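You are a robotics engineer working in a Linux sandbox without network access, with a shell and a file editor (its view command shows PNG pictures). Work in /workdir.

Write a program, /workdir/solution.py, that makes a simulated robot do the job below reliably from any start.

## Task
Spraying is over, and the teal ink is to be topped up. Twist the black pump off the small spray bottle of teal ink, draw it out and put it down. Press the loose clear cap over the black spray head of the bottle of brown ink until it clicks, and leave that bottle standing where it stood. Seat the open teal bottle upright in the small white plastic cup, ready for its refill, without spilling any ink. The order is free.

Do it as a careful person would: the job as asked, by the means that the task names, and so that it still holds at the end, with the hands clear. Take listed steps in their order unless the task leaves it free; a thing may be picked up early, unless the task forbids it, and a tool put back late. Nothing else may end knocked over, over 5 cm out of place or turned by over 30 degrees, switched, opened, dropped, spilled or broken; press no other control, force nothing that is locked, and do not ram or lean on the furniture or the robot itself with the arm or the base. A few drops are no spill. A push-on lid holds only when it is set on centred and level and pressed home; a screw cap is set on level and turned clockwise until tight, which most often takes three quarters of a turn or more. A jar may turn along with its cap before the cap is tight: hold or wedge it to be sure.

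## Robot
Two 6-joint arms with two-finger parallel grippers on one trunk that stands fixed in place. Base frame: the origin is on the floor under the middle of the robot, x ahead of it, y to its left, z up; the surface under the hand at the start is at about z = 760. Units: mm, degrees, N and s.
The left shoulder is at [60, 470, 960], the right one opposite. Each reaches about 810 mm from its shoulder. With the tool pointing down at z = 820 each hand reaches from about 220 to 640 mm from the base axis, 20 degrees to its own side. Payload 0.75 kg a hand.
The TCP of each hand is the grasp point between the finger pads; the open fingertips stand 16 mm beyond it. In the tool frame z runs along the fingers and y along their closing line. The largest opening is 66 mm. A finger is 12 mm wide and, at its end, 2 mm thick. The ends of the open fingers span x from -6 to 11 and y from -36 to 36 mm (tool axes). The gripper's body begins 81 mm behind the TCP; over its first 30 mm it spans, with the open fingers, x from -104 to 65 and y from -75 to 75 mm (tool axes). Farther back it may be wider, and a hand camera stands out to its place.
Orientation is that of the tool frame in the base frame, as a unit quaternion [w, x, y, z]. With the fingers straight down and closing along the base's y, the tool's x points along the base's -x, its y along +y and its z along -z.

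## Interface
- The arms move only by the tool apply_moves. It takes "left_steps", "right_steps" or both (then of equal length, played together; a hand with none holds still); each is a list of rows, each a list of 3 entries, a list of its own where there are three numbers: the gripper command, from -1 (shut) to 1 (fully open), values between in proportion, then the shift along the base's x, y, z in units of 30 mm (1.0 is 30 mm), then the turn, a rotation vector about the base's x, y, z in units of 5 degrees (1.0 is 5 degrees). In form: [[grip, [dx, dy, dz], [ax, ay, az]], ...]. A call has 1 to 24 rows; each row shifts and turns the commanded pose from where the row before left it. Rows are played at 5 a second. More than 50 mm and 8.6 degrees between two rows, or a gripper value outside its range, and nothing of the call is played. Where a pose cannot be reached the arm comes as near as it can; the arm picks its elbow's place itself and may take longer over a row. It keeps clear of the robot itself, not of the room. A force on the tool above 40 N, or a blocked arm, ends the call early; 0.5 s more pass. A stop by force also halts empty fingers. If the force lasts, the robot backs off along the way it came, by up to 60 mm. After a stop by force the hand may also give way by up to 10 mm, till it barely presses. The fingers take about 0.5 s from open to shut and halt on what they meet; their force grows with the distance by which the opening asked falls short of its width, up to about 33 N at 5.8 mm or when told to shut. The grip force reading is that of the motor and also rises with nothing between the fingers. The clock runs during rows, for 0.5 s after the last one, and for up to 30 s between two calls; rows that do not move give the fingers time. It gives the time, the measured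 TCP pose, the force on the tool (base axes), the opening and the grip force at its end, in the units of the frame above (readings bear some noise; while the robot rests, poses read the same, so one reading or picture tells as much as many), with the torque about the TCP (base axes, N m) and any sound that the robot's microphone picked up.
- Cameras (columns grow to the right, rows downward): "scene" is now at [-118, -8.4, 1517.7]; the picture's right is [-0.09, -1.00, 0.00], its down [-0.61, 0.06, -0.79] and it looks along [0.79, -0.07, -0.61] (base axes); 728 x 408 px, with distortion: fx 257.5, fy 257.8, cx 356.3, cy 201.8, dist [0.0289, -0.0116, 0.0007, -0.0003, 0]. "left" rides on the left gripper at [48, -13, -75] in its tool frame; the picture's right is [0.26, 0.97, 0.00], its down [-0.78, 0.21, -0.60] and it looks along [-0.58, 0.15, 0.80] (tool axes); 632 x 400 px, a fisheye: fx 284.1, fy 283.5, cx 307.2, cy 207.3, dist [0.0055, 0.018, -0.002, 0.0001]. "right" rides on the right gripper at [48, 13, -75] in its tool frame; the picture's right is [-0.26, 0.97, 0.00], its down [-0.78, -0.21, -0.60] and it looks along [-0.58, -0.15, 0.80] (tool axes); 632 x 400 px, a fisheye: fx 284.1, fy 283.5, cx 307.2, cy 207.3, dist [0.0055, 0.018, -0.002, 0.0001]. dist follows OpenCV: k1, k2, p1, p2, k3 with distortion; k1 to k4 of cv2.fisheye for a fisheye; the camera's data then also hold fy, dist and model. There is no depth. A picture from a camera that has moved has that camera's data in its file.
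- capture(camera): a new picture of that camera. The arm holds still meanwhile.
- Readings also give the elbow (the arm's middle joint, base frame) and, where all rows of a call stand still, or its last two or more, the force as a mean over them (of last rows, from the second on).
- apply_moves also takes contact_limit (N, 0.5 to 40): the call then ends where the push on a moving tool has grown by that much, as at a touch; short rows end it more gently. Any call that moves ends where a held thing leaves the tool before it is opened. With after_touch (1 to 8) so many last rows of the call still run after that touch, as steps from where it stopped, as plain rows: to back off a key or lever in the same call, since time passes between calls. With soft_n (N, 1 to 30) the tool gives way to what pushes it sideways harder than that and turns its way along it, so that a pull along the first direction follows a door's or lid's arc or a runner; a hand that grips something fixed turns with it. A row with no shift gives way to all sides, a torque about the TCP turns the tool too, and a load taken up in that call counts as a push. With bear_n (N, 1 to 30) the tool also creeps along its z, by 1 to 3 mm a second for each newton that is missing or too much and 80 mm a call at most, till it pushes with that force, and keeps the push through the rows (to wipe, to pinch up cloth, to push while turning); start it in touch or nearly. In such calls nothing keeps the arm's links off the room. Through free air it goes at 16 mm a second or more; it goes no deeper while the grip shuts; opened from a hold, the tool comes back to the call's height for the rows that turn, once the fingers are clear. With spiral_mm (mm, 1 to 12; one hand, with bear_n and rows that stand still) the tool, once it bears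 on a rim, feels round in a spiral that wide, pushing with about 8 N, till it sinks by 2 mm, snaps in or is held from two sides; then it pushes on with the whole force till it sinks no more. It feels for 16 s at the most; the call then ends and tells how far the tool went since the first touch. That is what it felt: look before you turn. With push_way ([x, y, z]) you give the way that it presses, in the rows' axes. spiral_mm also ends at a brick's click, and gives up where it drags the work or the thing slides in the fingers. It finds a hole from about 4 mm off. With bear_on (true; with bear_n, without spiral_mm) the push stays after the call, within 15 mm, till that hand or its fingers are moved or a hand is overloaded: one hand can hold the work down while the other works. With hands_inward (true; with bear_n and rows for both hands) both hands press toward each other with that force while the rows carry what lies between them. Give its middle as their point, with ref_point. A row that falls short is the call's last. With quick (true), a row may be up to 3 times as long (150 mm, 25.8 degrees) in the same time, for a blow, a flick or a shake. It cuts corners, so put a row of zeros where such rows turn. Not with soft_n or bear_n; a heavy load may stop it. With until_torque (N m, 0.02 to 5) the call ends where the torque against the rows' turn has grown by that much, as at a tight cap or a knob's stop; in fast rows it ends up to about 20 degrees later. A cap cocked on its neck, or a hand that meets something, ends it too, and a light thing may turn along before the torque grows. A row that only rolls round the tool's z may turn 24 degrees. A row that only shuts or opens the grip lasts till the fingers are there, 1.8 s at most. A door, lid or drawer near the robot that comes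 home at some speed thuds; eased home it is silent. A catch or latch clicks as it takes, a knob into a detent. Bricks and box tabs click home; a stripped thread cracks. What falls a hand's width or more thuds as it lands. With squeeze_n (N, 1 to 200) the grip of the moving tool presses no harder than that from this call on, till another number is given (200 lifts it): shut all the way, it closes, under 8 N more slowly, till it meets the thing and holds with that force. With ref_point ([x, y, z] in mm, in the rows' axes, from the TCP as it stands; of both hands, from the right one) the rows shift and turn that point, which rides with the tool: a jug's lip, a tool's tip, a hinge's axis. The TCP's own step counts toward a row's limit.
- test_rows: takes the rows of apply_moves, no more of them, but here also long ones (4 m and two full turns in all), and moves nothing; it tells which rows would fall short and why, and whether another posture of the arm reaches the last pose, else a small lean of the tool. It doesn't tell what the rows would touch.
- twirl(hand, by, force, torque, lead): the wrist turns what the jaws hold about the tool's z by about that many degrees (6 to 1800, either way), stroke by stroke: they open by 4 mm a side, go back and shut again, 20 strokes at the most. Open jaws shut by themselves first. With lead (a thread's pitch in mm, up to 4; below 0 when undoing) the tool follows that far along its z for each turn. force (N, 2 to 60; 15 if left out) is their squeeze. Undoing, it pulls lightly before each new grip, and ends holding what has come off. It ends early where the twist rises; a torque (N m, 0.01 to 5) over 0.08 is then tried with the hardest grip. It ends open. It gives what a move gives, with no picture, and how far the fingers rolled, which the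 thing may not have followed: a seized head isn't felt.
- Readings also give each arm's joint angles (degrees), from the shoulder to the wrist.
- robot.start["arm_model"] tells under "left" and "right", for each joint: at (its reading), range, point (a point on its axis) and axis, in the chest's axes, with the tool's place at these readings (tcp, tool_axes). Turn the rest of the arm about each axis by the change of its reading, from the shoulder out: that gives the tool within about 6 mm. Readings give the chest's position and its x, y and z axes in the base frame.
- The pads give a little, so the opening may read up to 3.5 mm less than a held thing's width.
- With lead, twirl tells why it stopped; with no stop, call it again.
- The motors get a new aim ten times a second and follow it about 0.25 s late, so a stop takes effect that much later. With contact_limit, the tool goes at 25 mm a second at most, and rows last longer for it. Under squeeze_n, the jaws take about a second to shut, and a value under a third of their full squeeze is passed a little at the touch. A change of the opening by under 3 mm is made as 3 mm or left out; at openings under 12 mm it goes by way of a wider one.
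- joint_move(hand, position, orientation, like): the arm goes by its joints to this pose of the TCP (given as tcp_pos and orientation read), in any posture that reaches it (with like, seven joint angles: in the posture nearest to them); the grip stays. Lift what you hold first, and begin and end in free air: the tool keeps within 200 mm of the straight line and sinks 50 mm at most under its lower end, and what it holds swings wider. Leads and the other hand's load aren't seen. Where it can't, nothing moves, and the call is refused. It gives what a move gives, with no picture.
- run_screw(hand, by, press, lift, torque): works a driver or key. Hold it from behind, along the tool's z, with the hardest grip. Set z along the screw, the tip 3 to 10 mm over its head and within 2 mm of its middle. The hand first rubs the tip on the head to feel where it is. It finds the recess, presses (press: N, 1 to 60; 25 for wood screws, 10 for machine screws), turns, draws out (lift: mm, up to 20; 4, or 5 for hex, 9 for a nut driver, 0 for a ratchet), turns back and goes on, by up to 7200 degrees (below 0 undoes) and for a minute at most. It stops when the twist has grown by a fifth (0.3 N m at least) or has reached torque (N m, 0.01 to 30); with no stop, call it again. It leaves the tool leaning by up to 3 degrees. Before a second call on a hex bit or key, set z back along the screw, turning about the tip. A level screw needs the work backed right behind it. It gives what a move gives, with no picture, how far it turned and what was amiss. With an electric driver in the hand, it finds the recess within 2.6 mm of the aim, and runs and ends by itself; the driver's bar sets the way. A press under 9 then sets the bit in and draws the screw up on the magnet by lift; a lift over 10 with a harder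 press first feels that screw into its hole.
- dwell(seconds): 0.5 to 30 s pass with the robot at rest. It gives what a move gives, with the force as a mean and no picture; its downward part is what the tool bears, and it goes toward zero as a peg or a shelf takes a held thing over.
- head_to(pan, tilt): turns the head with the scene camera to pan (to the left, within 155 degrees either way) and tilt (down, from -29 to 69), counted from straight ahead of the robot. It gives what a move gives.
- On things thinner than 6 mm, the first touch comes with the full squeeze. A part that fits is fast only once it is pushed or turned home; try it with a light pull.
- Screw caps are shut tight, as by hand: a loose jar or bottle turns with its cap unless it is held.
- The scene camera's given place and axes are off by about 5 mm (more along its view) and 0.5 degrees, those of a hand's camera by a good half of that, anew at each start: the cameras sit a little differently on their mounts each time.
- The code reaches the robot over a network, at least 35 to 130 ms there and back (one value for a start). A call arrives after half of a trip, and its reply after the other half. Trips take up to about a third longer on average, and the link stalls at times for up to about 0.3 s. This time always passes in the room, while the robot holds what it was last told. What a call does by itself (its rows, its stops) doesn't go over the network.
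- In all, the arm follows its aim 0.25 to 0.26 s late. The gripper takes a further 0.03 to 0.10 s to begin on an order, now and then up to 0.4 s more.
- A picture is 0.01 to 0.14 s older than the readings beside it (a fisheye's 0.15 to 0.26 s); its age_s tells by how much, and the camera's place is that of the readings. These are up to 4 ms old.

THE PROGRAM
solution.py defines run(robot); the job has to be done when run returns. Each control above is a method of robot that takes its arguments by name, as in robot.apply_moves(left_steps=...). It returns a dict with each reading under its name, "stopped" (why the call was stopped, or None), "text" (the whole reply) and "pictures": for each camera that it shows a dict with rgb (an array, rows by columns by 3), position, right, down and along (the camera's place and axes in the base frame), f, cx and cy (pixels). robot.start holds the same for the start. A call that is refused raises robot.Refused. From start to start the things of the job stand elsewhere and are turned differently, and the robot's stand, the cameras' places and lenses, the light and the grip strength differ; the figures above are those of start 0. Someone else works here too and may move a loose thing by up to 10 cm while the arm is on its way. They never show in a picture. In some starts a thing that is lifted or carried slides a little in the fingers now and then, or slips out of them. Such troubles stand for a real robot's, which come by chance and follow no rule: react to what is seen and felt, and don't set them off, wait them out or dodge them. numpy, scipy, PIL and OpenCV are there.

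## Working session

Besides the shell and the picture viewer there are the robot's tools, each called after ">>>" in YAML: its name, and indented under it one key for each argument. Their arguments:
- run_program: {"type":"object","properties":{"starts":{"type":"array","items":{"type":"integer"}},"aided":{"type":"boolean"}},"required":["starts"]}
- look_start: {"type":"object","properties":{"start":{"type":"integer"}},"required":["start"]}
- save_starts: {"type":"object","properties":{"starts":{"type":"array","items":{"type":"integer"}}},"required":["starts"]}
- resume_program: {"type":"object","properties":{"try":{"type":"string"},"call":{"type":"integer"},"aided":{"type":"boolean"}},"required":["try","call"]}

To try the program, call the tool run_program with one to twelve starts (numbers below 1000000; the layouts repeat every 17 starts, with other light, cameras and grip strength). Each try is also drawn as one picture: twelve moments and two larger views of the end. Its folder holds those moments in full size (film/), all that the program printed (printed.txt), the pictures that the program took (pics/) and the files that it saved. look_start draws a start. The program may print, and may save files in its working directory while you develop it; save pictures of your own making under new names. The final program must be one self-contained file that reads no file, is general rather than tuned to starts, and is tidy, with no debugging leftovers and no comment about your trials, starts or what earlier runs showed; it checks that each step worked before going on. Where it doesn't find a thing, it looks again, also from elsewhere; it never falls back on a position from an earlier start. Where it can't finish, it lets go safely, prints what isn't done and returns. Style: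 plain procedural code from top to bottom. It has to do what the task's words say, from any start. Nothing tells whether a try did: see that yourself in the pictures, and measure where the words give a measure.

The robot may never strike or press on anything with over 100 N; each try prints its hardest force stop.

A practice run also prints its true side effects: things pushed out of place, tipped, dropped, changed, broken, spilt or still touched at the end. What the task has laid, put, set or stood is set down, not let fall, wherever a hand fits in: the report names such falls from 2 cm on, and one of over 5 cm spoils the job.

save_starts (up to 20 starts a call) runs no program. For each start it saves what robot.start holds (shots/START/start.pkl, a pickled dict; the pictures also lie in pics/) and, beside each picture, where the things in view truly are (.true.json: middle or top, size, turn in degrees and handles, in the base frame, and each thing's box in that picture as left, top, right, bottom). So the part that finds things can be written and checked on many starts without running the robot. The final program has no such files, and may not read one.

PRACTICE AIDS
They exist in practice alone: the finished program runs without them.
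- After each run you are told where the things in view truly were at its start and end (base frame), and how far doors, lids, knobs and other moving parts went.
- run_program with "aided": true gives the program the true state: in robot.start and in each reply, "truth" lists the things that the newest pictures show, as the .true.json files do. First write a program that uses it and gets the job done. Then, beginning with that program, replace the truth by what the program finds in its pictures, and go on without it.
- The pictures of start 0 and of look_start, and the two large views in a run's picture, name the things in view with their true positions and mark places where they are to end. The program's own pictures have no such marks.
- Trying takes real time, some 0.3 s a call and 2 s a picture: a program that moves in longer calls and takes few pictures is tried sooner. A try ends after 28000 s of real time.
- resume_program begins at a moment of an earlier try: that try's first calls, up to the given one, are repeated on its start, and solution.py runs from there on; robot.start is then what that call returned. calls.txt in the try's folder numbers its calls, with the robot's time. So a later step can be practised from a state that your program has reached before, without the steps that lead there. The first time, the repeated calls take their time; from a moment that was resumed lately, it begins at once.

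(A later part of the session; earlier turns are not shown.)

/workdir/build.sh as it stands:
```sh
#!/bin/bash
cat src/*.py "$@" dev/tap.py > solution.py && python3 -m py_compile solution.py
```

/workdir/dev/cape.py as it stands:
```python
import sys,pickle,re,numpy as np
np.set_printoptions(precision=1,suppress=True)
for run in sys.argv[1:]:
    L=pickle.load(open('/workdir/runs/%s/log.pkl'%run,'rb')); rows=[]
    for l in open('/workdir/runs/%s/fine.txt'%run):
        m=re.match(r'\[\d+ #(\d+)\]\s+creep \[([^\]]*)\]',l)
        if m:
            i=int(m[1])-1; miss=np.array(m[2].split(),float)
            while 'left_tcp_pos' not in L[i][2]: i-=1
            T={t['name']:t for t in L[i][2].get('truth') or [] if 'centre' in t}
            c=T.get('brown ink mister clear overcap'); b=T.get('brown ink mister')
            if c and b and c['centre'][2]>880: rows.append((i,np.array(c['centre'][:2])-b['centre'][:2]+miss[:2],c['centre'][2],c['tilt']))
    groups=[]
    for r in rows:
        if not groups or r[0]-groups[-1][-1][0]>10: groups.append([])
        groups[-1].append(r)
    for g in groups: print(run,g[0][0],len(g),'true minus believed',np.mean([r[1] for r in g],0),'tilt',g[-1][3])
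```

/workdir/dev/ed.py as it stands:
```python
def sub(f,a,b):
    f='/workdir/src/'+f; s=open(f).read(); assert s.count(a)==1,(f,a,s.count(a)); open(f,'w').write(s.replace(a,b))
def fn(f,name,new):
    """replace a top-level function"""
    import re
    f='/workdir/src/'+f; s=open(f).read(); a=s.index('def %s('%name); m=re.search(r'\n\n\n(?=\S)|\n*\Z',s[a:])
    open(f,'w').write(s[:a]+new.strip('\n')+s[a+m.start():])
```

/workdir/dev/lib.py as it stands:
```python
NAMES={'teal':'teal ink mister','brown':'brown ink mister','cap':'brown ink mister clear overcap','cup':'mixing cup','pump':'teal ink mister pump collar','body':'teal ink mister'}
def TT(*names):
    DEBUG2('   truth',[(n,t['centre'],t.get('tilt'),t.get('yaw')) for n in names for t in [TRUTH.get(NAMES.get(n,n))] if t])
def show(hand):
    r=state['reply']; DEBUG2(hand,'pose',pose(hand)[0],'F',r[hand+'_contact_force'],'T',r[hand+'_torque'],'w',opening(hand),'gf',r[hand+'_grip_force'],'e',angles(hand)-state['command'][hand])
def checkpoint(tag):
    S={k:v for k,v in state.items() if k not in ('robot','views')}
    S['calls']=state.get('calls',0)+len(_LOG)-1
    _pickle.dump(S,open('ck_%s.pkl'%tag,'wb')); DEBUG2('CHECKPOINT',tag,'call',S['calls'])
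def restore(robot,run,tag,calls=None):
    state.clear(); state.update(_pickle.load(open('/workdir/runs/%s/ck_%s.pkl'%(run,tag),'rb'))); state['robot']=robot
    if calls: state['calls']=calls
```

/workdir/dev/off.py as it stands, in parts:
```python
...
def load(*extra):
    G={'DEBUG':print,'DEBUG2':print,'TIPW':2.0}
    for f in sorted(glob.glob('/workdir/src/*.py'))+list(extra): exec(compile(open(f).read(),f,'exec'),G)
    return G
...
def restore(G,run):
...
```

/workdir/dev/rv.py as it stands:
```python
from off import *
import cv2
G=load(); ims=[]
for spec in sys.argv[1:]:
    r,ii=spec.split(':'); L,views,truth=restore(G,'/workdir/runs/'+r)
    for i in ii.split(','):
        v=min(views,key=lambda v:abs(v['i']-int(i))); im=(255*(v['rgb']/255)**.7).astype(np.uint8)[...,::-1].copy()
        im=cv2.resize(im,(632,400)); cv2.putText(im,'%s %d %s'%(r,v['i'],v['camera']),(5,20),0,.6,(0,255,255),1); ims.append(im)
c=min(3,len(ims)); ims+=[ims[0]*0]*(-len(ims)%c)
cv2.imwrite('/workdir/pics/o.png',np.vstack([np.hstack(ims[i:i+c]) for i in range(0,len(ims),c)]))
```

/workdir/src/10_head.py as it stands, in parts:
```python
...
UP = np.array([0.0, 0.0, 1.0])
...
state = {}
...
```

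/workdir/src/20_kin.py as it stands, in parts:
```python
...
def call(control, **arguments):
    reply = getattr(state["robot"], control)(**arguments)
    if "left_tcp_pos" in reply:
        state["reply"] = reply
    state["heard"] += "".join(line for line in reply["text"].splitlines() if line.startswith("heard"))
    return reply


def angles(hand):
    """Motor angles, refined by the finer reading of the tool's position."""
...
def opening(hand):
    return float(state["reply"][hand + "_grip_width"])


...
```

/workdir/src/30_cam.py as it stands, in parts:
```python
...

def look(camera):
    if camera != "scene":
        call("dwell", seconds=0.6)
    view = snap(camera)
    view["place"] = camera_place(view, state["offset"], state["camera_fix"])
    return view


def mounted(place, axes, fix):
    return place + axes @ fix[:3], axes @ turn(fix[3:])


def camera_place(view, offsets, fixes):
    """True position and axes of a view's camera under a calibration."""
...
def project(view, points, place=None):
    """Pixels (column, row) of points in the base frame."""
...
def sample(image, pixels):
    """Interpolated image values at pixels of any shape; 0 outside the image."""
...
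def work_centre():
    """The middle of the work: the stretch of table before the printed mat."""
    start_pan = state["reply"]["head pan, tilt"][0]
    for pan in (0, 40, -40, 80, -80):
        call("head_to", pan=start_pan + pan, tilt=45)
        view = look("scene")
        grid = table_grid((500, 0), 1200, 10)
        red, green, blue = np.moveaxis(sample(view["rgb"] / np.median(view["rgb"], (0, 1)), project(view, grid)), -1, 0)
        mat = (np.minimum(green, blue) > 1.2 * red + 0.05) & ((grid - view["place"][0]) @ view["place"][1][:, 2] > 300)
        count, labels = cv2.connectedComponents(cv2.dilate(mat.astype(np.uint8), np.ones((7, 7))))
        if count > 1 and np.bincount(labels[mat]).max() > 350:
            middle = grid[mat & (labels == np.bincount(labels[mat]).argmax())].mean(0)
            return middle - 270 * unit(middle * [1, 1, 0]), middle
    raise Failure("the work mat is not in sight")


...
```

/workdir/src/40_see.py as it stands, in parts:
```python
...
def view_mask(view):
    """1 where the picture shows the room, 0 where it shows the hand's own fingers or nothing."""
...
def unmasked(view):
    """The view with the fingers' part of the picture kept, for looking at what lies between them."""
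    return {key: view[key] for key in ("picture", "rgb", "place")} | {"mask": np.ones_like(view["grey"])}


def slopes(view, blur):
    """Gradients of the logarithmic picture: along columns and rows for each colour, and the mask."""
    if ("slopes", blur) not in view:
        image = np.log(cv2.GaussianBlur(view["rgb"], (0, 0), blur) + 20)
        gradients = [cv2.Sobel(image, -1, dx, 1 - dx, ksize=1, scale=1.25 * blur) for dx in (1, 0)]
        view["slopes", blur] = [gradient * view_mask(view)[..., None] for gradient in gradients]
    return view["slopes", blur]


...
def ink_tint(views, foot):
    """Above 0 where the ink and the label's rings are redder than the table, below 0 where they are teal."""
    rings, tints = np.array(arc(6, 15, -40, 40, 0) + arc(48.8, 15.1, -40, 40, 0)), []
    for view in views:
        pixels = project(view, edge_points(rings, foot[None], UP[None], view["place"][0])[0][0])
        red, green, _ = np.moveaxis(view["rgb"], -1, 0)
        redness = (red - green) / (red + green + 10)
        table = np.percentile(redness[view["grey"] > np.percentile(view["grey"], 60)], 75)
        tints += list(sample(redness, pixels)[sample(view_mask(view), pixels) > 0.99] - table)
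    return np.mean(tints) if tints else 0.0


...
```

```bash
cd /workdir && awk -F'[#\\]]' '$2>=228 && $2<=316' runs/029_start12/fine.txt | grep -v "step\|settle" | cut -c1-150 | awk 'NR<26 || NR>76'; grep plan runs/029_start12/fine.txt
```

```text
[260 #228]    creep [-0.3  0.4 -2.1] lead -0.70 free -0.20 model -0.29 -0.8
[261 #229]    creep [-0.6  1.3 -2.2] lead -0.19 free -0.20 model -0.29 3.1
[262 #230]    creep [ 0.5 -0.2  3.8] lead -0.46 free -0.20 model -0.29 -0.3
[263 #232] held cap slid 0.0 across 0.0 turned 0.0 1.04 1 [424.41   0.44 855.09] 24.4 tool [ 8.41  0.   20.15]
[263 #232]    truth [('cap', [420.0, 1.0, 870.0], 2, -67.0)]
[263 #232] over [-0.4   0.25 95.09]
[263 #232]    truth [('cap', [420.0, 1.0, 870.0], 2, -67.0), ('brown', [420.0, 0.0, 797.0], 0, -90.0)]
[263 #232]    creep [  0.4  -0.3 -12.1] lead -0.50 free -inf model -0.29 -0.4
[264 #233]    creep [  0.4  -0.2 -11.2] lead -0.26 free -0.50 model -0.29 3.6
[264 #234]    creep [-0.1  0.1 -7.5] lead -0.37 free -0.26 model -0.30 3.4
[265 #235]    creep [-0.9  1.2 -7.1] lead -0.14 free -0.26 model -0.30 5.4
[266 #236]    creep [-0.8  0.8 -6.6] lead -0.69 free -0.14 model -0.30 2.4
[267 #237]    creep [-0.6  0.4 -6.2] lead -0.72 free -0.14 model -0.30 1.9
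[267 #238]    creep [-0.4  0.4 -5.6] lead -0.24 free -0.14 model -0.30 4.2
[268 #239]    creep [-1.3  1.4 -5.8] lead 0.06 free -0.14 model -0.30 6.5
[269 #240]    creep [-0.6  0.5 -5.4] lead -0.74 free 0.06 model -0.30 0.2
[270 #241]    creep [-0.5  0.3 -5.4] lead -0.73 free 0.06 model -0.30 1.3
[270 #242]    creep [-1.4  1.3 -6. ] lead -0.15 free 0.06 model -0.30 5.5
[271 #243]    creep [-1.   0.7 -5.7] lead -0.68 free 0.06 model -0.30 3.3
[272 #244]    creep [-0.9  0.6 -5.7] lead -0.70 free 0.06 model -0.30 4.6
[273 #245]    creep [-0.5  0.4 -5.5] lead -0.71 free 0.06 model -0.30 3.4
[273 #246]    creep [-0.5  0.4 -5.6] lead -0.16 free 0.06 model -0.30 4.4
[274 #247]    creep [-1.4  1.5 -5.8] lead 0.13 free 0.06 model -0.30 7.9
[275 #248]    creep [-0.1  0.3 -5.6] lead -0.70 free 0.13 model -0.30 1.1
[276 #249]    creep [-1.2  1.7 -6. ] lead -0.20 free 0.13 model -0.30 5.8
[314 #299]    truth [('cap', [421.0, -1.0, 863.0], 0, -66.0), ('brown', [420.0, 0.0, 797.0], 0, -90.0)]
[320 #304]    moved left [ 1.  -0.3  0.6]
[321 #306]    truth [('cap', [421.0, -1.0, 864.0], 0, -66.0), ('brown', [420.0, 0.0, 797.0], 0, -90.0)]
[327 #310]    moved left [-0.5  0.  -0.8]
[329 #312] press 8 [ 0.24 -0.7   3.97] [-7.9, 9.8, 7.7]
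[330 #313] press 13 [ 0.91 -0.41  0.55] [6.7, -7.6, 20.5]
[330 #314]   TEXT apply_moves ['heard: snap']
[331 #314] press 18 [-0.   -0.14 -0.45] [-8.1, 10.3, 20.4]
[91 #71] plan 34.63368548461118 [30, 20] left
[122 #101] plan 24.505322127559435 [35, -20] right
[217 #186] plan 12.560585683222621 [20, 0] left
```

```bash
cd /workdir && ./build.sh dev/lib.py && cp solution.py dev/sol_030.py
```

```text
(no output)
```

>>> run_program:
  starts: [100,101,102,103,104,105,106,107,108,109,110,111]
  aided: true

```text
start 100: the program ran to its end; ended at 792 s after 598 calls; force stops 0; side effects: none; picture: runs/030_start100/film.png
truly, at the start (base frame, mm): teal ink mister middle [470.0, -150.0, 797.0], turned -90.0 degrees; brown ink mister pump collar middle [470.0, 0.0, 806.0], turned -90.0 degrees; mixing cup top [398.0, 206.0, 764.0], turned 92.0 degrees; teal ink mister spray head middle [470.0, -150.0, 859.0], slid to -0.0 (shut 0.0, open 5.0); teal ink mister clear overcap middle [470.0, -150.0, 856.0], turned -90.0 degrees; mixing cup middle [398.0, 206.0, 788.0], turned 92.0 degrees; teal ink mister pump collar middle [470.0, -150.0, 806.0], turned -90.0 degrees; brown ink mister clear overcap middle [380.0, 100.0, 775.0], turned -90.0 degrees; brown ink mister spray head middle [470.0, 0.0, 859.0], slid to -0.0 (shut 0.0, open 5.0); brown ink mister middle [470.0, 0.0, 797.0], turned -90.0 degrees; filigree diamond ornament middle [701.0, 153.0, 763.0], turned -90.0 degrees; paper violet middle [608.0, 442.0, 789.0], turned -90.0 degrees; keyhole ornament middle [718.0, 185.0, 763.0], turned -90.0 degrees; acanthus leaf ornament middle [732.0, 222.0, 764.0], turned -90.0 degrees; felt wax dauber middle [600.0, -380.0, 793.0],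 turned -90.0 degrees; paint-stained paper sheet middle [734.0, 180.0, 762.0], its own corners [[582.0, 280.0, 761.0], [590.0, 70.0, 761.0], [878.0, 86.0, 778.0], [879.0, 291.0, 765.0]], 100% lying open
truly, at the end (base frame, mm): teal ink mister middle [401.0, 205.0, 801.0], turned -35.0 degrees; brown ink mister pump collar middle [470.0, 0.0, 806.0], turned -90.0 degrees; mixing cup top [398.0, 206.0, 764.0], turned 92.0 degrees; teal ink mister pump collar middle [359.0, 317.0, 775.0], turned 141.0 degrees; teal ink mister clear overcap middle [381.0, 362.0, 773.0], turned 141.0 degrees; teal ink mister spray head middle [382.0, 364.0, 773.0], slid to -0.0 (shut 0.0, open 5.0); mixing cup middle [398.0, 206.0, 788.0], turned 92.0 degrees; felt wax dauber middle [600.0, -380.0, 793.0], turned -90.0 degrees; paper violet middle [608.0, 442.0, 789.0], turned -90.0 degrees
truly, parts that move: teal ink mister spray head slides from 0 (shut) to 5 (open) mm: -0 at the start, -0 to -0 on the way, -0 at the end; brown ink mister spray head slides from 0 (shut) to 5 (open) mm: -0 at the start, -0 to 0.4 on the way, -0 at the end
[172 #119] over [  1.4    1.93 102.62]
[199 #147] over [  0.1    1.38 102.61]
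[232 #182] over [  0.91   1.68 102.62]
Trouble: the cap does not go over the spray head.
Trouble: the right hand has shut to 0 mm, not on the cap.
[342 #266] found again cap [363.12  46.38 760.  ]
Trouble: the cap was not where it had been seen.
[402 #316] over [-0.   -1.3  96.66]
[439 #350]   TEXT apply_moves ['heard: snap']
[785 #594] seated [-0.67 -0.04  4.  ] 1.0955955262502968
The job is done.
cpu 88.233565955

start 101: the program did not end by itself; ended at 69 s after 68 calls; force stops 0; side effects: none; picture: runs/030_start101/film.png
truly, at the start (base frame, mm): teal ink mister middle [470.0, -100.0, 797.0], turned -90.0 degrees; brown ink mister pump collar middle [470.0, 50.0, 806.0], turned -90.0 degrees; mixing cup top [485.0, 217.0, 764.0], turned 102.0 degrees; teal ink mister spray head middle [470.0, -100.0, 859.0], slid to -0.0 (shut 0.0, open 5.0); teal ink mister clear overcap middle [470.0, -100.0, 856.0], turned -90.0 degrees; teal ink mister pump collar middle [470.0, -100.0, 806.0], turned -90.0 degrees; brown ink mister spray head middle [470.0, 50.0, 859.0], slid to -0.0 (shut 0.0, open 5.0); brown ink mister clear overcap middle [380.0, 150.0, 775.0], turned -90.0 degrees; brown ink mister middle [470.0, 50.0, 797.0], turned -90.0 degrees; mixing cup middle [485.0, 217.0, 788.0], turned 102.0 degrees; felt wax dauber middle [600.0, -330.0, 793.0], turned -90.0 degrees
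truly, at the end (base frame, mm): teal ink mister middle [470.0, -100.0, 797.0], turned -90.0 degrees; brown ink mister pump collar middle [470.0, 50.0, 806.0], turned -90.0 degrees; mixing cup top [485.0, 217.0, 764.0], turned 102.0 degrees; teal ink mister spray head middle [470.0, -100.0, 859.0], slid to -0.0 (shut 0.0, open 5.0); teal ink mister clear overcap middle [470.0, -100.0, 856.0], turned -90.0 degrees; mixing cup middle [485.0, 217.0, 788.0], turned 102.0 degrees; teal ink mister pump collar middle [470.0, -100.0, 806.0], turned -90.0 degrees; brown ink mister clear overcap middle [380.0, 150.0, 775.0], turned -90.0 degrees; felt wax dauber middle [600.0, -330.0, 793.0], turned -90.0 degrees; brown ink mister spray head middle [470.0, 50.0, 859.0], slid to -0.0 (shut 0.0, open 5.0)
truly, parts that move: teal ink mister spray head slides from 0 (shut) to 5 (open) mm: -0 at the start, -0 to -0 on the way, -0 at the end; brown ink mister spray head slides from 0 (shut) to 5 (open) mm: -0 at the start, -0 to -0 on the way, -0 at the end

start 102: the simulator could not run this start; take another

start 103: the program ran to its end; ended at 683 s after 452 calls; force stops 0; side effects: none; picture: runs/030_start103/film.png
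truly, at the start (base frame, mm): teal ink mister middle [470.0, -100.0, 797.0], turned -90.0 degrees; brown ink mister pump collar middle [470.0, 50.0, 806.0], turned -90.0 degrees; mixing cup top [487.0, 138.0, 764.0], turned 95.0 degrees; brown ink mister spray head middle [470.0, 50.0, 859.0], slid to -0.0 (shut 0.0, open 5.0); teal ink mister spray head middle [470.0, -100.0, 859.0], slid to -0.0 (shut 0.0, open 5.0); teal ink mister clear overcap middle [470.0, -100.0, 856.0], turned -90.0 degrees; brown ink mister clear overcap middle [380.0, 150.0, 775.0], turned -90.0 degrees; teal ink mister pump collar middle [470.0, -100.0, 806.0], turned -90.0 degrees; mixing cup middle [487.0, 138.0, 788.0], turned 95.0 degrees; brown ink mister middle [470.0, 50.0, 797.0], turned -90.0 degrees; felt wax dauber middle [600.0, -330.0, 793.0], turned -90.0 degrees; filigree diamond ornament middle [701.0, 203.0, 763.0], turned -90.0 degrees; keyhole ornament middle [718.0, 235.0, 763.0], turned -90.0 degrees; paint-stained paper sheet middle [734.0, 230.0, 762.0], its own corners [[582.0, 330.0, 761.0], [590.0, 120.0, 761.0], [878.0, 136.0, 778.0], [879.0, 340.0, 765.0]], 100% lying open; acanthus leaf ornament middle [732.0, 272.0, 764.0], turned -90.0 degrees; scroll ornament middle [750.0, 192.0, 763.0], turned -90.0 degrees
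truly, at the end (base frame, mm): teal ink mister middle [490.0, 137.0, 801.0], turned -29.0 degrees; brown ink mister pump collar middle [470.0, 49.0, 806.0], turned -91.0 degrees; mixing cup top [489.0, 137.0, 764.0], turned 95.0 degrees; teal ink mister spray head middle [400.0, 282.0, 773.0], slid to -0.0 (shut 0.0, open 5.0); teal ink mister clear overcap middle [398.0, 280.0, 773.0], turned 130.0 degrees; teal ink mister pump collar middle [368.0, 240.0, 775.0], turned 130.0 degrees; mixing cup middle [489.0, 137.0, 788.0], turned 95.0 degrees; felt wax dauber middle [600.0, -330.0, 793.0], turned -90.0 degrees
truly, parts that move: brown ink mister spray head slides from 0 (shut) to 5 (open) mm: -0 at the start, -0 to -0 on the way, -0 at the end; teal ink mister spray head slides from 0 (shut) to 5 (open) mm: -0 at the start, -0 to -0 on the way, -0 at the end
[231 #132] over [ 0.83 -1.51 98.37]
[323 #217]   TEXT apply_moves ['heard: snap']
[673 #446] seated [-0.97  0.51  4.  ] 1.127283325971104
The job is done.
cpu 87.154437688

start 104: the simulator could not run this start; take another

start 105: the simulator could not run this start; take another

start 106: the program did not end by itself; ended at 66 s after 68 calls; force stops 0; side effects: none; picture: runs/030_start106/film.png
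truly, at the start (base frame, mm): teal ink mister middle [470.0, -100.0, 797.0], turned -90.0 degrees; brown ink mister pump collar middle [470.0, 50.0, 806.0], turned -90.0 degrees; mixing cup top [494.0, 150.0, 764.0], turned 174.0 degrees; brown ink mister spray head middle [470.0, 50.0, 859.0], slid to -0.0 (shut 0.0, open 5.0); brown ink mister clear overcap middle [380.0, 150.0, 775.0], turned -90.0 degrees; brown ink mister middle [470.0, 50.0, 797.0], turned -90.0 degrees; mixing cup middle [494.0, 150.0, 788.0], turned 174.0 degrees; teal ink mister spray head middle [470.0, -100.0, 859.0], slid to -0.0 (shut 0.0, open 5.0); teal ink mister clear overcap middle [470.0, -100.0, 856.0], turned -90.0 degrees; teal ink mister pump collar middle [470.0, -100.0, 806.0], turned -90.0 degrees
truly, at the end (base frame, mm): teal ink mister middle [470.0, -100.0, 797.0], turned -90.0 degrees; brown ink mister pump collar middle [470.0, 50.0, 806.0], turned -90.0 degrees; mixing cup top [494.0, 150.0, 764.0], turned 174.0 degrees; teal ink mister spray head middle [470.0, -100.0, 859.0], slid to -0.0 (shut 0.0, open 5.0); teal ink mister clear overcap middle [470.0, -100.0, 856.0], turned -90.0 degrees; teal ink mister pump collar middle [470.0, -100.0, 806.0], turned -90.0 degrees; brown ink mister clear overcap middle [380.0, 150.0, 775.0], turned -90.0 degrees; mixing cup middle [494.0, 150.0, 788.0], turned 174.0 degrees; brown ink mister spray head middle [470.0, 50.0, 859.0], slid to -0.0 (shut 0.0, open 5.0); felt wax dauber middle [600.0, -330.0, 793.0], turned -90.0 degrees
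truly, parts that move: brown ink mister spray head slides from 0 (shut) to 5 (open) mm: -0 at the start, -0 to -0 on the way, -0 at the end; teal ink mister spray head slides from 0 (shut) to 5 (open) mm: -0 at the start, -0 to -0 on the way, -0 at the end

start 107: the program ran to its end; ended at 501 s after 346 calls; force stops 0; side effects: none; picture: runs/030_start107/film.png
truly, at the start (base frame, mm): teal ink mister middle [474.0, 262.0, 797.0], turned -45.0 degrees; brown ink mister pump collar middle [368.0, 368.0, 806.0], turned -45.0 degrees; mixing cup top [330.0, 431.0, 764.0], turned 85.0 degrees; brown ink mister spray head middle [368.0, 368.0, 859.0], slid to -0.0 (shut 0.0, open 5.0); teal ink mister spray head middle [474.0, 262.0, 859.0], slid to -0.0 (shut 0.0, open 5.0); teal ink mister clear overcap middle [474.0, 262.0, 856.0], turned -45.0 degrees; brown ink mister middle [368.0, 368.0, 797.0], turned -45.0 degrees; teal ink mister pump collar middle [474.0, 262.0, 806.0], turned -45.0 degrees; mixing cup middle [330.0, 431.0, 788.0], turned 85.0 degrees; brown ink mister clear overcap middle [233.0, 375.0, 775.0], turned -45.0 degrees; filigree diamond ornament middle [423.0, 639.0, 763.0], turned -45.0 degrees; keyhole ornament middle [412.0, 674.0, 763.0], turned -45.0 degrees
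truly, at the end (base frame, mm): teal ink mister middle [332.0, 432.0, 801.0], turned -32.0 degrees; brown ink mister pump collar middle [368.0, 368.0, 806.0], turned -45.0 degrees; mixing cup top [330.0, 431.0, 764.0], turned 86.0 degrees; brown ink mister spray head middle [368.0, 368.0, 859.0], slid to -0.0 (shut 0.0, open 5.0); brown ink mister clear overcap middle [368.0, 368.0, 856.0], turned -34.0 degrees; mixing cup middle [330.0, 431.0, 788.0], turned 86.0 degrees; brown ink mister middle [368.0, 368.0, 797.0], turned -45.0 degrees; filigree diamond ornament middle [423.0, 639.0, 763.0], turned -45.0 degrees; keyhole ornament middle [412.0, 674.0, 763.0], turned -45.0 degrees; paint-stained paper sheet middle [427.0, 682.0, 762.0], its own corners [[249.0, 645.0, 761.0], [403.0, 502.0, 761.0], [595.0, 717.0, 778.0], [451.0, 862.0, 765.0]], 100% lying open; scroll ornament middle [465.0, 666.0, 763.0], turned -45.0 degrees; acanthus leaf ornament middle [395.0, 710.0, 764.0], turned -45.0 degrees; silicone craft mat middle [519.0, 647.0, 760.0], turned -45.0 degrees; clock dial ornament middle [458.0, 709.0, 763.0], turned -45.0 degrees; water mister middle [519.0, 736.0, 776.0], turned 68.0 degrees
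truly, parts that move: brown ink mister spray head slides from 0 (shut) to 5 (open) mm: -0 at the start, -0 to -0 on the way, -0 at the end; teal ink mister spray head slides from 0 (shut) to 5 (open) mm: -0 at the start, -0 to -0 on the way, -0 at the end
[175 #123] over [-0.61 -0.21 98.8 ]
[212 #154]   TEXT apply_moves ['heard: snap']
[494 #342] seated [1.52 0.49 4.  ] 1.2740408948039557
The job is done.
cpu 75.369329714

start 108: the program ran to its end; ended at 680 s after 482 calls; force stops 0; side effects: none; picture: runs/030_start108/film.png
truly, at the start (base frame, mm): teal ink mister middle [686.0, 474.0, 797.0], turned -45.0 degrees; brown ink mister pump collar middle [580.0, 580.0, 806.0], turned -45.0 degrees; mixing cup top [387.0, 762.0, 764.0], turned -15.0 degrees; brown ink mister clear overcap middle [445.0, 587.0, 775.0], turned -45.0 degrees; brown ink mister spray head middle [580.0, 580.0, 859.0], slid to -0.0 (shut 0.0, open 5.0)
truly, at the end (base frame, mm): teal ink mister middle [393.0, 764.0, 801.0], turned 9.0 degrees; brown ink mister pump collar middle [580.0, 580.0, 806.0], turned -45.0 degrees; mixing cup top [387.0, 762.0, 764.0], turned -15.0 degrees; mixing cup middle [387.0, 762.0, 788.0], turned -15.0 degrees
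truly, parts that move: brown ink mister spray head slides from 0 (shut) to 5 (open) mm: -0 at the start, -0 to -0 on the way, -0 at the end; teal ink mister spray head slides from 0 (shut) to 5 (open) mm: -0 at the start, -0 to -0 on the way, -0 at the end
[174 #117] over [  0.    -0.3  103.84]
[195 #138] over [  0.63   0.59 101.88]
[237 #176] over [ 0.62  0.7  98.94]
[288 #222]   TEXT apply_moves ['heard: snap']
[672 #478] seated [5.6  2.86 4.  ] 1.0307628022105197
The job is done.
cpu 77.823197976

start 109: the program ran to its end; ended at 600 s after 430 calls; force stops 0; side effects: none; picture: runs/030_start109/film.png
truly, at the start (base frame, mm): teal ink mister middle [420.0, -150.0, 797.0], turned -90.0 degrees; brown ink mister pump collar middle [420.0, 0.0, 806.0], turned -90.0 degrees; mixing cup top [398.0, 204.0, 764.0], turned 55.0 degrees; brown ink mister spray head middle [420.0, 0.0, 859.0], slid to -0.0 (shut 0.0, open 5.0); brown ink mister clear overcap middle [330.0, 100.0, 775.0], turned -90.0 degrees; mixing cup middle [398.0, 204.0, 788.0], turned 55.0 degrees; teal ink mister spray head middle [420.0, -150.0, 859.0], slid to -0.0 (shut 0.0, open 5.0); teal ink mister clear overcap middle [420.0, -150.0, 856.0], turned -90.0 degrees; brown ink mister middle [420.0, 0.0, 797.0], turned -90.0 degrees; teal ink mister pump collar middle [420.0, -150.0, 806.0], turned -90.0 degrees; filigree diamond ornament middle [651.0, 153.0, 763.0], turned -90.0 degrees; keyhole ornament middle [668.0, 185.0, 763.0], turned -90.0 degrees; paint-stained paper sheet middle [684.0, 180.0, 762.0], its own corners [[532.0, 280.0, 761.0], [540.0, 70.0, 761.0], [828.0, 86.0, 778.0], [829.0, 291.0, 765.0]], 100% lying open; acanthus leaf ornament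 middle [682.0, 222.0, 764.0], turned -90.0 degrees; paper violet middle [558.0, 442.0, 789.0], turned -90.0 degrees
truly, at the end (base frame, mm): teal ink mister middle [399.0, 204.0, 801.0], turned -3.0 degrees; brown ink mister pump collar middle [420.0, 0.0, 806.0], turned -90.0 degrees; mixing cup top [398.0, 204.0, 764.0], turned 55.0 degrees; teal ink mister pump collar middle [329.0, 301.0, 775.0], turned 137.0 degrees; teal ink mister clear overcap middle [353.0, 344.0, 773.0], turned 137.0 degrees; teal ink mister spray head middle [355.0, 346.0, 773.0], slid to -0.0 (shut 0.0, open 5.0); mixing cup middle [398.0, 204.0, 788.0], turned 55.0 degrees; felt wax dauber middle [550.0, -380.0, 793.0], turned -90.0 degrees; paper violet middle [558.0, 442.0, 789.0], turned -90.0 degrees; brown ink mister spray head middle [420.0, 0.0, 859.0], slid to -0.0 (shut 0.0, open 5.0); brown ink mister clear overcap middle [420.0, 0.0, 856.0], turned -88.0 degrees; paper violet middle [556.0, 498.0, 789.0], turned -90.0 degrees
truly, parts that move: brown ink mister spray head slides from 0 (shut) to 5 (open) mm: -0 at the start, -0 to -0 on the way, -0 at the end; teal ink mister spray head slides from 0 (shut) to 5 (open) mm: -0 at the start, -0 to -0 on the way, -0 at the end
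[198 #143] over [-0.11 -1.39 96.2 ]
[232 #173]   TEXT apply_moves ['heard: snap']
[593 #426] seated [-0.83  0.85  4.  ] 1.2051224909433993
The job is done.
cpu 84.86666781

start 110: the program ran to its end; ended at 546 s after 392 calls; force stops 0; side effects: none; picture: runs/030_start110/film.png
truly, at the start (base frame, mm): teal ink mister middle [420.0, -150.0, 797.0], turned -90.0 degrees; brown ink mister pump collar middle [420.0, 0.0, 806.0], turned -90.0 degrees; mixing cup top [399.0, 216.0, 764.0], turned 68.0 degrees; brown ink mister spray head middle [420.0, 0.0, 859.0], slid to -0.0 (shut 0.0, open 5.0); brown ink mister clear overcap middle [330.0, 100.0, 775.0], turned -90.0 degrees; mixing cup middle [399.0, 216.0, 788.0], turned 68.0 degrees; brown ink mister middle [420.0, 0.0, 797.0], turned -90.0 degrees; teal ink mister spray head middle [420.0, -150.0, 859.0], slid to -0.0 (shut 0.0, open 5.0); teal ink mister clear overcap middle [420.0, -150.0, 856.0], turned -90.0 degrees; teal ink mister pump collar middle [420.0, -150.0, 806.0], turned -90.0 degrees; filigree diamond ornament middle [651.0, 153.0, 763.0], turned -90.0 degrees; keyhole ornament middle [668.0, 185.0, 763.0], turned -90.0 degrees; paint-stained paper sheet middle [684.0, 180.0, 762.0], its own corners [[532.0, 280.0, 761.0], [540.0, 70.0, 761.0], [828.0, 86.0, 778.0], [829.0, 290.0, 765.0]], 100% lying open; acanthus leaf ornament middle [682.0, 222.0, 764.0], turned -90.0 degrees; scroll ornament middle [700.0, 142.0, 763.0], turned -90.0 degrees; paper violet middle [558.0, 442.0, 789.0], turned -90.0 degrees
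truly, at the end (base frame, mm): teal ink mister middle [400.0, 214.0, 801.0], turned -25.0 degrees; brown ink mister pump collar middle [420.0, 0.0, 806.0], turned -90.0 degrees; mixing cup top [400.0, 215.0, 764.0], turned 68.0 degrees; teal ink mister pump collar middle [317.0, 301.0, 775.0], turned 134.0 degrees; teal ink mister clear overcap middle [344.0, 342.0, 773.0], turned 134.0 degrees; teal ink mister spray head middle [346.0, 345.0, 773.0], slid to -0.0 (shut 0.0, open 5.0); mixing cup middle [400.0, 215.0, 788.0], turned 68.0 degrees; paper violet middle [558.0, 442.0, 789.0], turned -90.0 degrees; brown ink mister spray head middle [420.0, 0.0, 859.0], slid to -0.0 (shut 0.0, open 5.0); felt wax dauber middle [550.0, -380.0, 793.0], turned -90.0 degrees; paper violet middle [556.0, 498.0, 789.0], turned -90.0 degrees
truly, parts that move: brown ink mister spray head slides from 0 (shut) to 5 (open) mm: -0 at the start, -0 to -0 on the way, -0 at the end; teal ink mister spray head slides from 0 (shut) to 5 (open) mm: -0 at the start, -0 to -0 on the way, -0 at the end
[136 #118] over [-0.14  0.36 98.17]
[199 #148]   TEXT apply_moves ['heard: snap']
[539 #388] seated [-3.75 -0.42  4.  ] 1.1798599513044274
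The job is done.
cpu 84.137828851

start 111: the simulator could not run this start; take another
```

```bash
cd /workdir; ls runs | grep ^030; for s in 101 106; do ls runs/030_start$s | tr '\n' ' '; echo; cat runs/030_start$s/printed.txt | tail -5; tail -2 runs/030_start$s/calls.txt; done; free -m; cat /sys/fs/cgroup/memory.max /sys/fs/cgroup/memory.peak /sys/fs/cgroup/memory.events 2>/dev/null; df -h /workdir | tail -1; du -sh runs; dmesg 2>/dev/null | tail -5; ps aux --sort=-rss | head -5 | cut -c1-150
```

```text
030_start100
030_start101
030_start102
030_start103
030_start104
030_start105
030_start106
030_start107
030_start108
030_start109
030_start110
030_start111
calls.txt film film.png pics printed.txt solution.py 
67 68.2 s capture
68 69.4 s joint_move
calls.txt film film.png pics printed.txt solution.py 
67 64.6 s capture
68 65.8 s joint_move
               total        used        free      shared  buff/cache   available
Mem:            3984         354        3618          13         238        3629
Swap:              0           0           0
/dev/vda        252G  6.6G   75G   9% /
4.6G	runs
USER       PID %CPU %MEM    VSZ   RSS TTY      STAT START   TIME COMMAND
root         1  0.2  0.3  66324 13780 ?        S<Ll 03:00   2:29 /process_api --firecracker-init --addr 0.0.0.0:2024 --max-ws-buffer-size 32768 --bloc
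agent    10516  0.0  0.1   7112  4212 ?        R    17:52   0:00 ps aux --sort=-rss
agent    10518  0.0  0.0   7696  3420 ?        S    17:52   0:00 cut -c1-150
```

```bash
cd /workdir/dev && grep -n '"rgb"' ../src/*.py | cut -c1-170; python3 - <<'EOF'
from ed import *
fn('40_see.py','slopes','''
def slopes(view, blur):
    """Gradients of the logarithmic picture along columns and rows, for each colour; 0 where it is masked."""
    image = cv2.log(cv2.GaussianBlur(colours(view), (0, 0), blur) + 20)
    return [cv2.Sobel(image, -1, dx, 1 - dx, ksize=1, scale=1.25 * blur) * view_mask(view)[..., None] for dx in (1, 0)]
''')
sub('40_see.py','for key in ("picture", "rgb", "place")}','for key in ("picture", "place")}')
sub('40_see.py','np.moveaxis(view["rgb"], -1, 0)','cv2.split(colours(view))')
sub('45_bare.py','view["rgb"]','colours(view)')
sub('30_cam.py','np.moveaxis(sample(view["rgb"] / np.median(view["rgb"], (0, 1)), project(view, grid)), -1, 0)','cv2.split(sample(colours(view), project(view, grid)) / np.median(colours(view), (0, 1)))')
fn('30_cam.py','snap','''
def colours(view):
    return np.asarray(view["picture"]["rgb"], np.float32)
''')
fn('30_cam.py','look','''
def look(camera):
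    """A picture with the arm at rest, and all that is needed to tell where it was taken."""
    view = {"camera": camera}
    if camera != "scene":
        call("dwell", seconds=0.6)
        view["q"], view["opening"] = angles(camera), opening(camera)
    view["picture"] = call("capture", camera=camera)["pictures"][camera]
    view["grey"] = colours(view).mean(2)
    view["place"] = camera_place(view, state["offset"], state["camera_fix"])
    return view
''')
EOF
python3 mem.py 030_start100
```

```text
../src/30_cam.py:11:    view = {"camera": camera, "picture": picture, "rgb": np.asarray(picture["rgb"]).astype(np.float32)}
../src/30_cam.py:12:    view["grey"] = view["rgb"].mean(2)
../src/30_cam.py:193:        red, green, blue = np.moveaxis(sample(view["rgb"] / np.median(view["rgb"], (0, 1)), project(view, grid)), -1, 0)
../src/40_see.py:59:    return {key: view[key] for key in ("picture", "rgb", "place")} | {"mask": np.ones_like(view["grey"])}
../src/40_see.py:65:        image = np.log(cv2.GaussianBlur(view["rgb"], (0, 0), blur) + 20)
../src/40_see.py:140:        red, green, _ = np.moveaxis(view["rgb"], -1, 0)
../src/45_bare.py:21:        colour = np.log(sample(cv2.GaussianBlur(view["rgb"], (0, 0), 1.2), pixels) + 15)
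base (111, 111)
survey (140, 140) 0.1 s 
calibrate (275, 326) 13.6 s 
search (276, 326) 2.1 s [468.17   0.17 760.  ]
search (276, 326) 1.9 s [ 468.17 -149.83  760.  ]
search (282, 326) 2.2 s [396.17 207.17 760.  ]
search (282, 326) 2.0 s [377.17 101.17 760.  ]
map_table (282, 326) 0.8 s 
end (282, 326) {'left': array([ 0.36,  0.05, -0.18, -1.19,  1.16,  1.6 ]), 'right': array([-0.12, -0.25,  0.34,  0.63,  0.1 ,  0.52])}
```

```bash
cd /workdir && grep -h "plan\|calibration" runs/030_start{100,108}/fine.txt | cut -c1-120; awk -F'[#\\]]' '$2>=72 && $2<=316' runs/030_start100/fine.txt | grep -E "locate|held|aim|over|TROUBLE|truth|put|search" | cut -c1-175 | awk 'NR<=26 || (NR>56 && NR<76)'; cd dev; python3 cape.py 030_start{100,103,107,108,109,110} 029_start{5,6,9,12} 027_start{1,3,5,12}
```

```text
[64 #69] calibration {'left': 3699, 'right': 3354, 'scene': 345} [[ 0.36  0.05 -0.18 -1.19  1.16  1.6 ]
[84 #71] plan 22.611781067606366 [35, 0] right
[275 #215] plan 18.29932132052868 [30, 0] right
[308 #238] plan 19.32449818486701 [30, 0] right
[345 #268] plan 17.668371414604565 [25, 0] right
[70 #69] calibration {'left': 2628, 'right': 152, 'scene': 228} [[ 0.09  0.2  -0.53  0.26  0.52  1.88]
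[87 #71] plan 3.054606567727245 [5, 0] left
[91 #77] locate cap [377.47325483 101.57644204 760.        ] [0.3064181  0.40462636 0.        ] 1.6
[91 #77]    truth [('cap', [380.0, 100.0, 775.0], 0, -90.0)]
[99 #82] locate cap [379.64894675 103.90026505 760.        ] [2.17569192 2.32382301 0.        ] 0.67
[99 #82]    truth [('cap', [380.0, 100.0, 775.0], 0, -90.0)]
[109 #90] held cap slid 0.0 across 0.0 turned 0.0 0.69 1 [378.44397329 103.72711381 769.78701274] 23.4 tool [ 1.19708145e+01 -1.05952897e-14  1.81419875e+01]
[109 #90]    truth [('cap', [380.0, 99.0, 786.0], 1, -89.0)]
[116 #94] held cap slid 0.0 across 0.0 turned 0.0 0.9 1 [379.12511732 102.19656438 892.63030914] 23.4 tool [ 1.19708145e+01 -1.72010348e-14  1.81419875e+01]
[116 #94]    truth [('cap', [380.0, 99.0, 908.0], 1, -89.0)]
[152 #98] held cap slid 0.0 across 0.0 turned 0.0 0.7 1 [4.66659735e+02 6.86035613e-01 8.95590029e+02] 23.4 tool [ 1.19708145e+01 -3.36991282e-15  1.81419875e+01]
[152 #98]    truth [('cap', [467.0, -3.0, 913.0], 1, -100.0)]
[156 #102] locate brown [468.40302297   1.76469362 760.        ] [0.23618624 1.59287793 0.        ] 1.37
[156 #102]    truth [('brown', [470.0, 0.0, 797.0], 0, -90.0)]
[156 #102] held cap slid 0.0 across 0.0 turned 0.0 0.69 1 [4.66844884e+02 6.83499117e-02 8.84223938e+02] 23.4 tool [ 1.19708145e+01 -5.21066130e-15  1.81419875e+01]
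[156 #102]    truth [('cap', [466.0, -4.0, 901.0], 2, -101.0)]
[156 #102] aim [-0.25831596 -0.29654936  0.        ] [-0.54118558 -0.62128659  0.        ]
[160 #106] locate brown [468.26665526   1.6096666  760.        ] [-0.13636772 -0.15502702  0.        ] 1.58
[160 #106]    truth [('brown', [470.0, 0.0, 797.0], 0, -90.0)]
[160 #106] held cap slid 0.0 across 0.0 turned 0.0 0.77 1 [4.67718456e+02 5.05515912e-01 8.73472637e+02] 23.4 tool [ 1.19708145e+01 -1.58247589e-14  1.81419875e+01]
[160 #106]    truth [('cap', [467.0, -3.0, 890.0], 2, -101.0)]
[160 #106] aim [-0.76931383 -0.88045162  0.        ] [1.00647698 1.1518762  0.        ]
[172 #119] held cap slid 0.0 across 0.0 turned 0.0 0.71 1 [468.13940089   1.79415602 862.61688997] 23.4 tool [ 1.19708145e+01 -3.46815686e-14  1.81419875e+01]
[172 #119]    truth [('cap', [468.0, -2.0, 879.0], 2, -101.0)]
[172 #119] over [  1.4    1.93 102.62]
[172 #119]    truth [('cap', [468.0, -2.0, 879.0], 2, -101.0), ('brown', [470.0, 1.0, 797.0], 1, -90.0)]
[176 #123] locate brown [468.56   2.05 760.  ] [0.29 0.44 0.  ] 1.46
[176 #123]    truth [('brown', [470.0, 0.0, 797.0], 0, -90.0)]
[243 #190] held cap slid 0.0 across 0.0 turned 0.0 0.72 1 [378.36  71.27 891.96] 23.4 tool [11.97 -0.   18.14]
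[243 #190]    truth [('cap', [379.0, 68.0, 908.0], 0, -90.0)]
[259 #203] put [ 0.99  2.06 -0.17]
[267 #210] locate cap [380.06  70.89 760.  ] [ 0.89 -0.28  0.  ] 0.94
[267 #210]    truth [('cap', [382.0, 68.0, 776.0], 0, -89.0)]
[282 #221] locate cap [379.74  70.35 760.  ] [-0.32 -0.54  0.  ] 1.65
[282 #221]    truth [('cap', [382.0, 68.0, 776.0], 0, -89.0)]
[290 #226] locate cap [383.12  77.   760.  ] [3.37 6.65 0.  ] 1.08
[290 #226]    truth [('cap', [382.0, 68.0, 776.0], 0, -89.0)]
[299 #231] TROUBLE the right hand has shut to 0 mm, not on the cap
[299 #231]    truth [('teal', [470.0, -150.0, 797.0], 0, -90.0), ('brown', [470.0, 0.0, 797.0], 0, -90.0), ('cap', [366.0, 45.0, 776.0], 0, 168.0), ('cup', [398.0, 206.0, 788.
[315 #244] locate cap [382.64  69.89 760.  ] [-0.48 -7.11  0.  ] 0.13
[315 #244]    truth [('cap', [366.0, 45.0, 776.0], 0, 168.0)]
[342 #266] search cap [363.12  46.38 760.  ] 1.1508807146204738  next [1.15 0.37 0.35 0.34]
[342 #266]    truth [('cap', [366.0, 45.0, 776.0], 0, 168.0)]
[342 #266] TROUBLE the cap was not where it had been seen
[342 #266]    truth [('teal', [470.0, -150.0, 797.0], 0, -90.0), ('brown', [470.0, 0.0, 797.0], 0, -90.0), ('cap', [366.0, 45.0, 776.0], 0, 168.0), ('cup', [398.0, 206.0, 788.
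[353 #274] locate cap [362.91  46.91 760.  ] [-0.21  0.53  0.  ] 1.58
[353 #274]    truth [('cap', [366.0, 45.0, 776.0], 0, 168.0)]
030_start100 104 9 true minus believed [-3.6 -3.9] tilt 1
030_start100 125 16 true minus believed [-3.1 -3.7] tilt 2
030_start100 153 14 true minus believed [-2.3 -2.4] tilt 2
030_start100 304 7 true minus believed [-2.3 -2.6] tilt 2
030_start103 103 21 true minus believed [0.1 0.1] tilt 2
030_start107 102 14 true minus believed [-1.4  0.1] tilt 1
030_start108 100 21 true minus believed [-1.   0.1] tilt 2
030_start108 144 23 true minus believed [-0.5 -0.1] tilt 2
030_start109 101 30 true minus believed [-0.3  1.1] tilt 2
030_start110 105 8 true minus believed [0.1 1.5] tilt 2
029_start5 244 18 true minus believed [-0.1  0.1] tilt 1
029_start6 229 32 true minus believed [ 0.7 -0.1] tilt 2
029_start9 213 5 true minus believed [-0.6  0.6] tilt 3
029_start12 215 9 true minus believed [0.  0.6] tilt 3
027_start1 229 24 true minus believed [-0.5  0.3] tilt 2
027_start3 229 12 true minus believed [ 0.5 -0.4] tilt 2
027_start5 257 15 true minus believed [-0.1  0. ] tilt 1
027_start12 231 12 true minus believed [-0.2  0.4] tilt 2
```

```bash
cd /workdir/dev && sed -i "s/v\['rgb'\]\/255/np.asarray(v['picture']['rgb'])\/255/" rv.py && python3 - <<'EOF'
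from off import *
import cv2
G=load(); UP=G['UP']; L,views,truth=restore(G,'/workdir/runs/030_start100'); ims=[]
for i,fit in ((76,[377.47,101.58,760]),(81,[379.65,103.9,760]),(225,[383.12,77,760])):
    v=min(views,key=lambda v:abs(v['i']-i)); im=cv2.resize((255*(v['rgb']/255)**.7).astype(np.uint8)[...,::-1].copy(),None,fx=3,fy=3)
    for f,c in ((fit,(0,0,255)),([377.47,101.58,760] if i<100 else [379.74,70.35,760],(0,200,0))):
        P=G['project'](v,G['edge_points'](G['SHAPES']['cap'],np.array([f],float),UP[None],v['place'][0])[0][0])
        for p in P: cv2.circle(im,tuple(int(x) for x in p*3+1),2,c,-1)
    ims.append(im[120:840,640:1280]); print(i,v['place'][0],G['true_pose'](v['camera'],v['q'])[0])
cv2.imwrite('/workdir/pics/o.png',np.hstack(ims))
EOF
```

```text
76 [297.24 -12.79 929.78] [350.83  53.28 898.67]
81 [323.35  35.   812.16] [377.4  100.82 781.31]
225 [325.61   7.94 819.82] [379.6   69.81 781.59]
```

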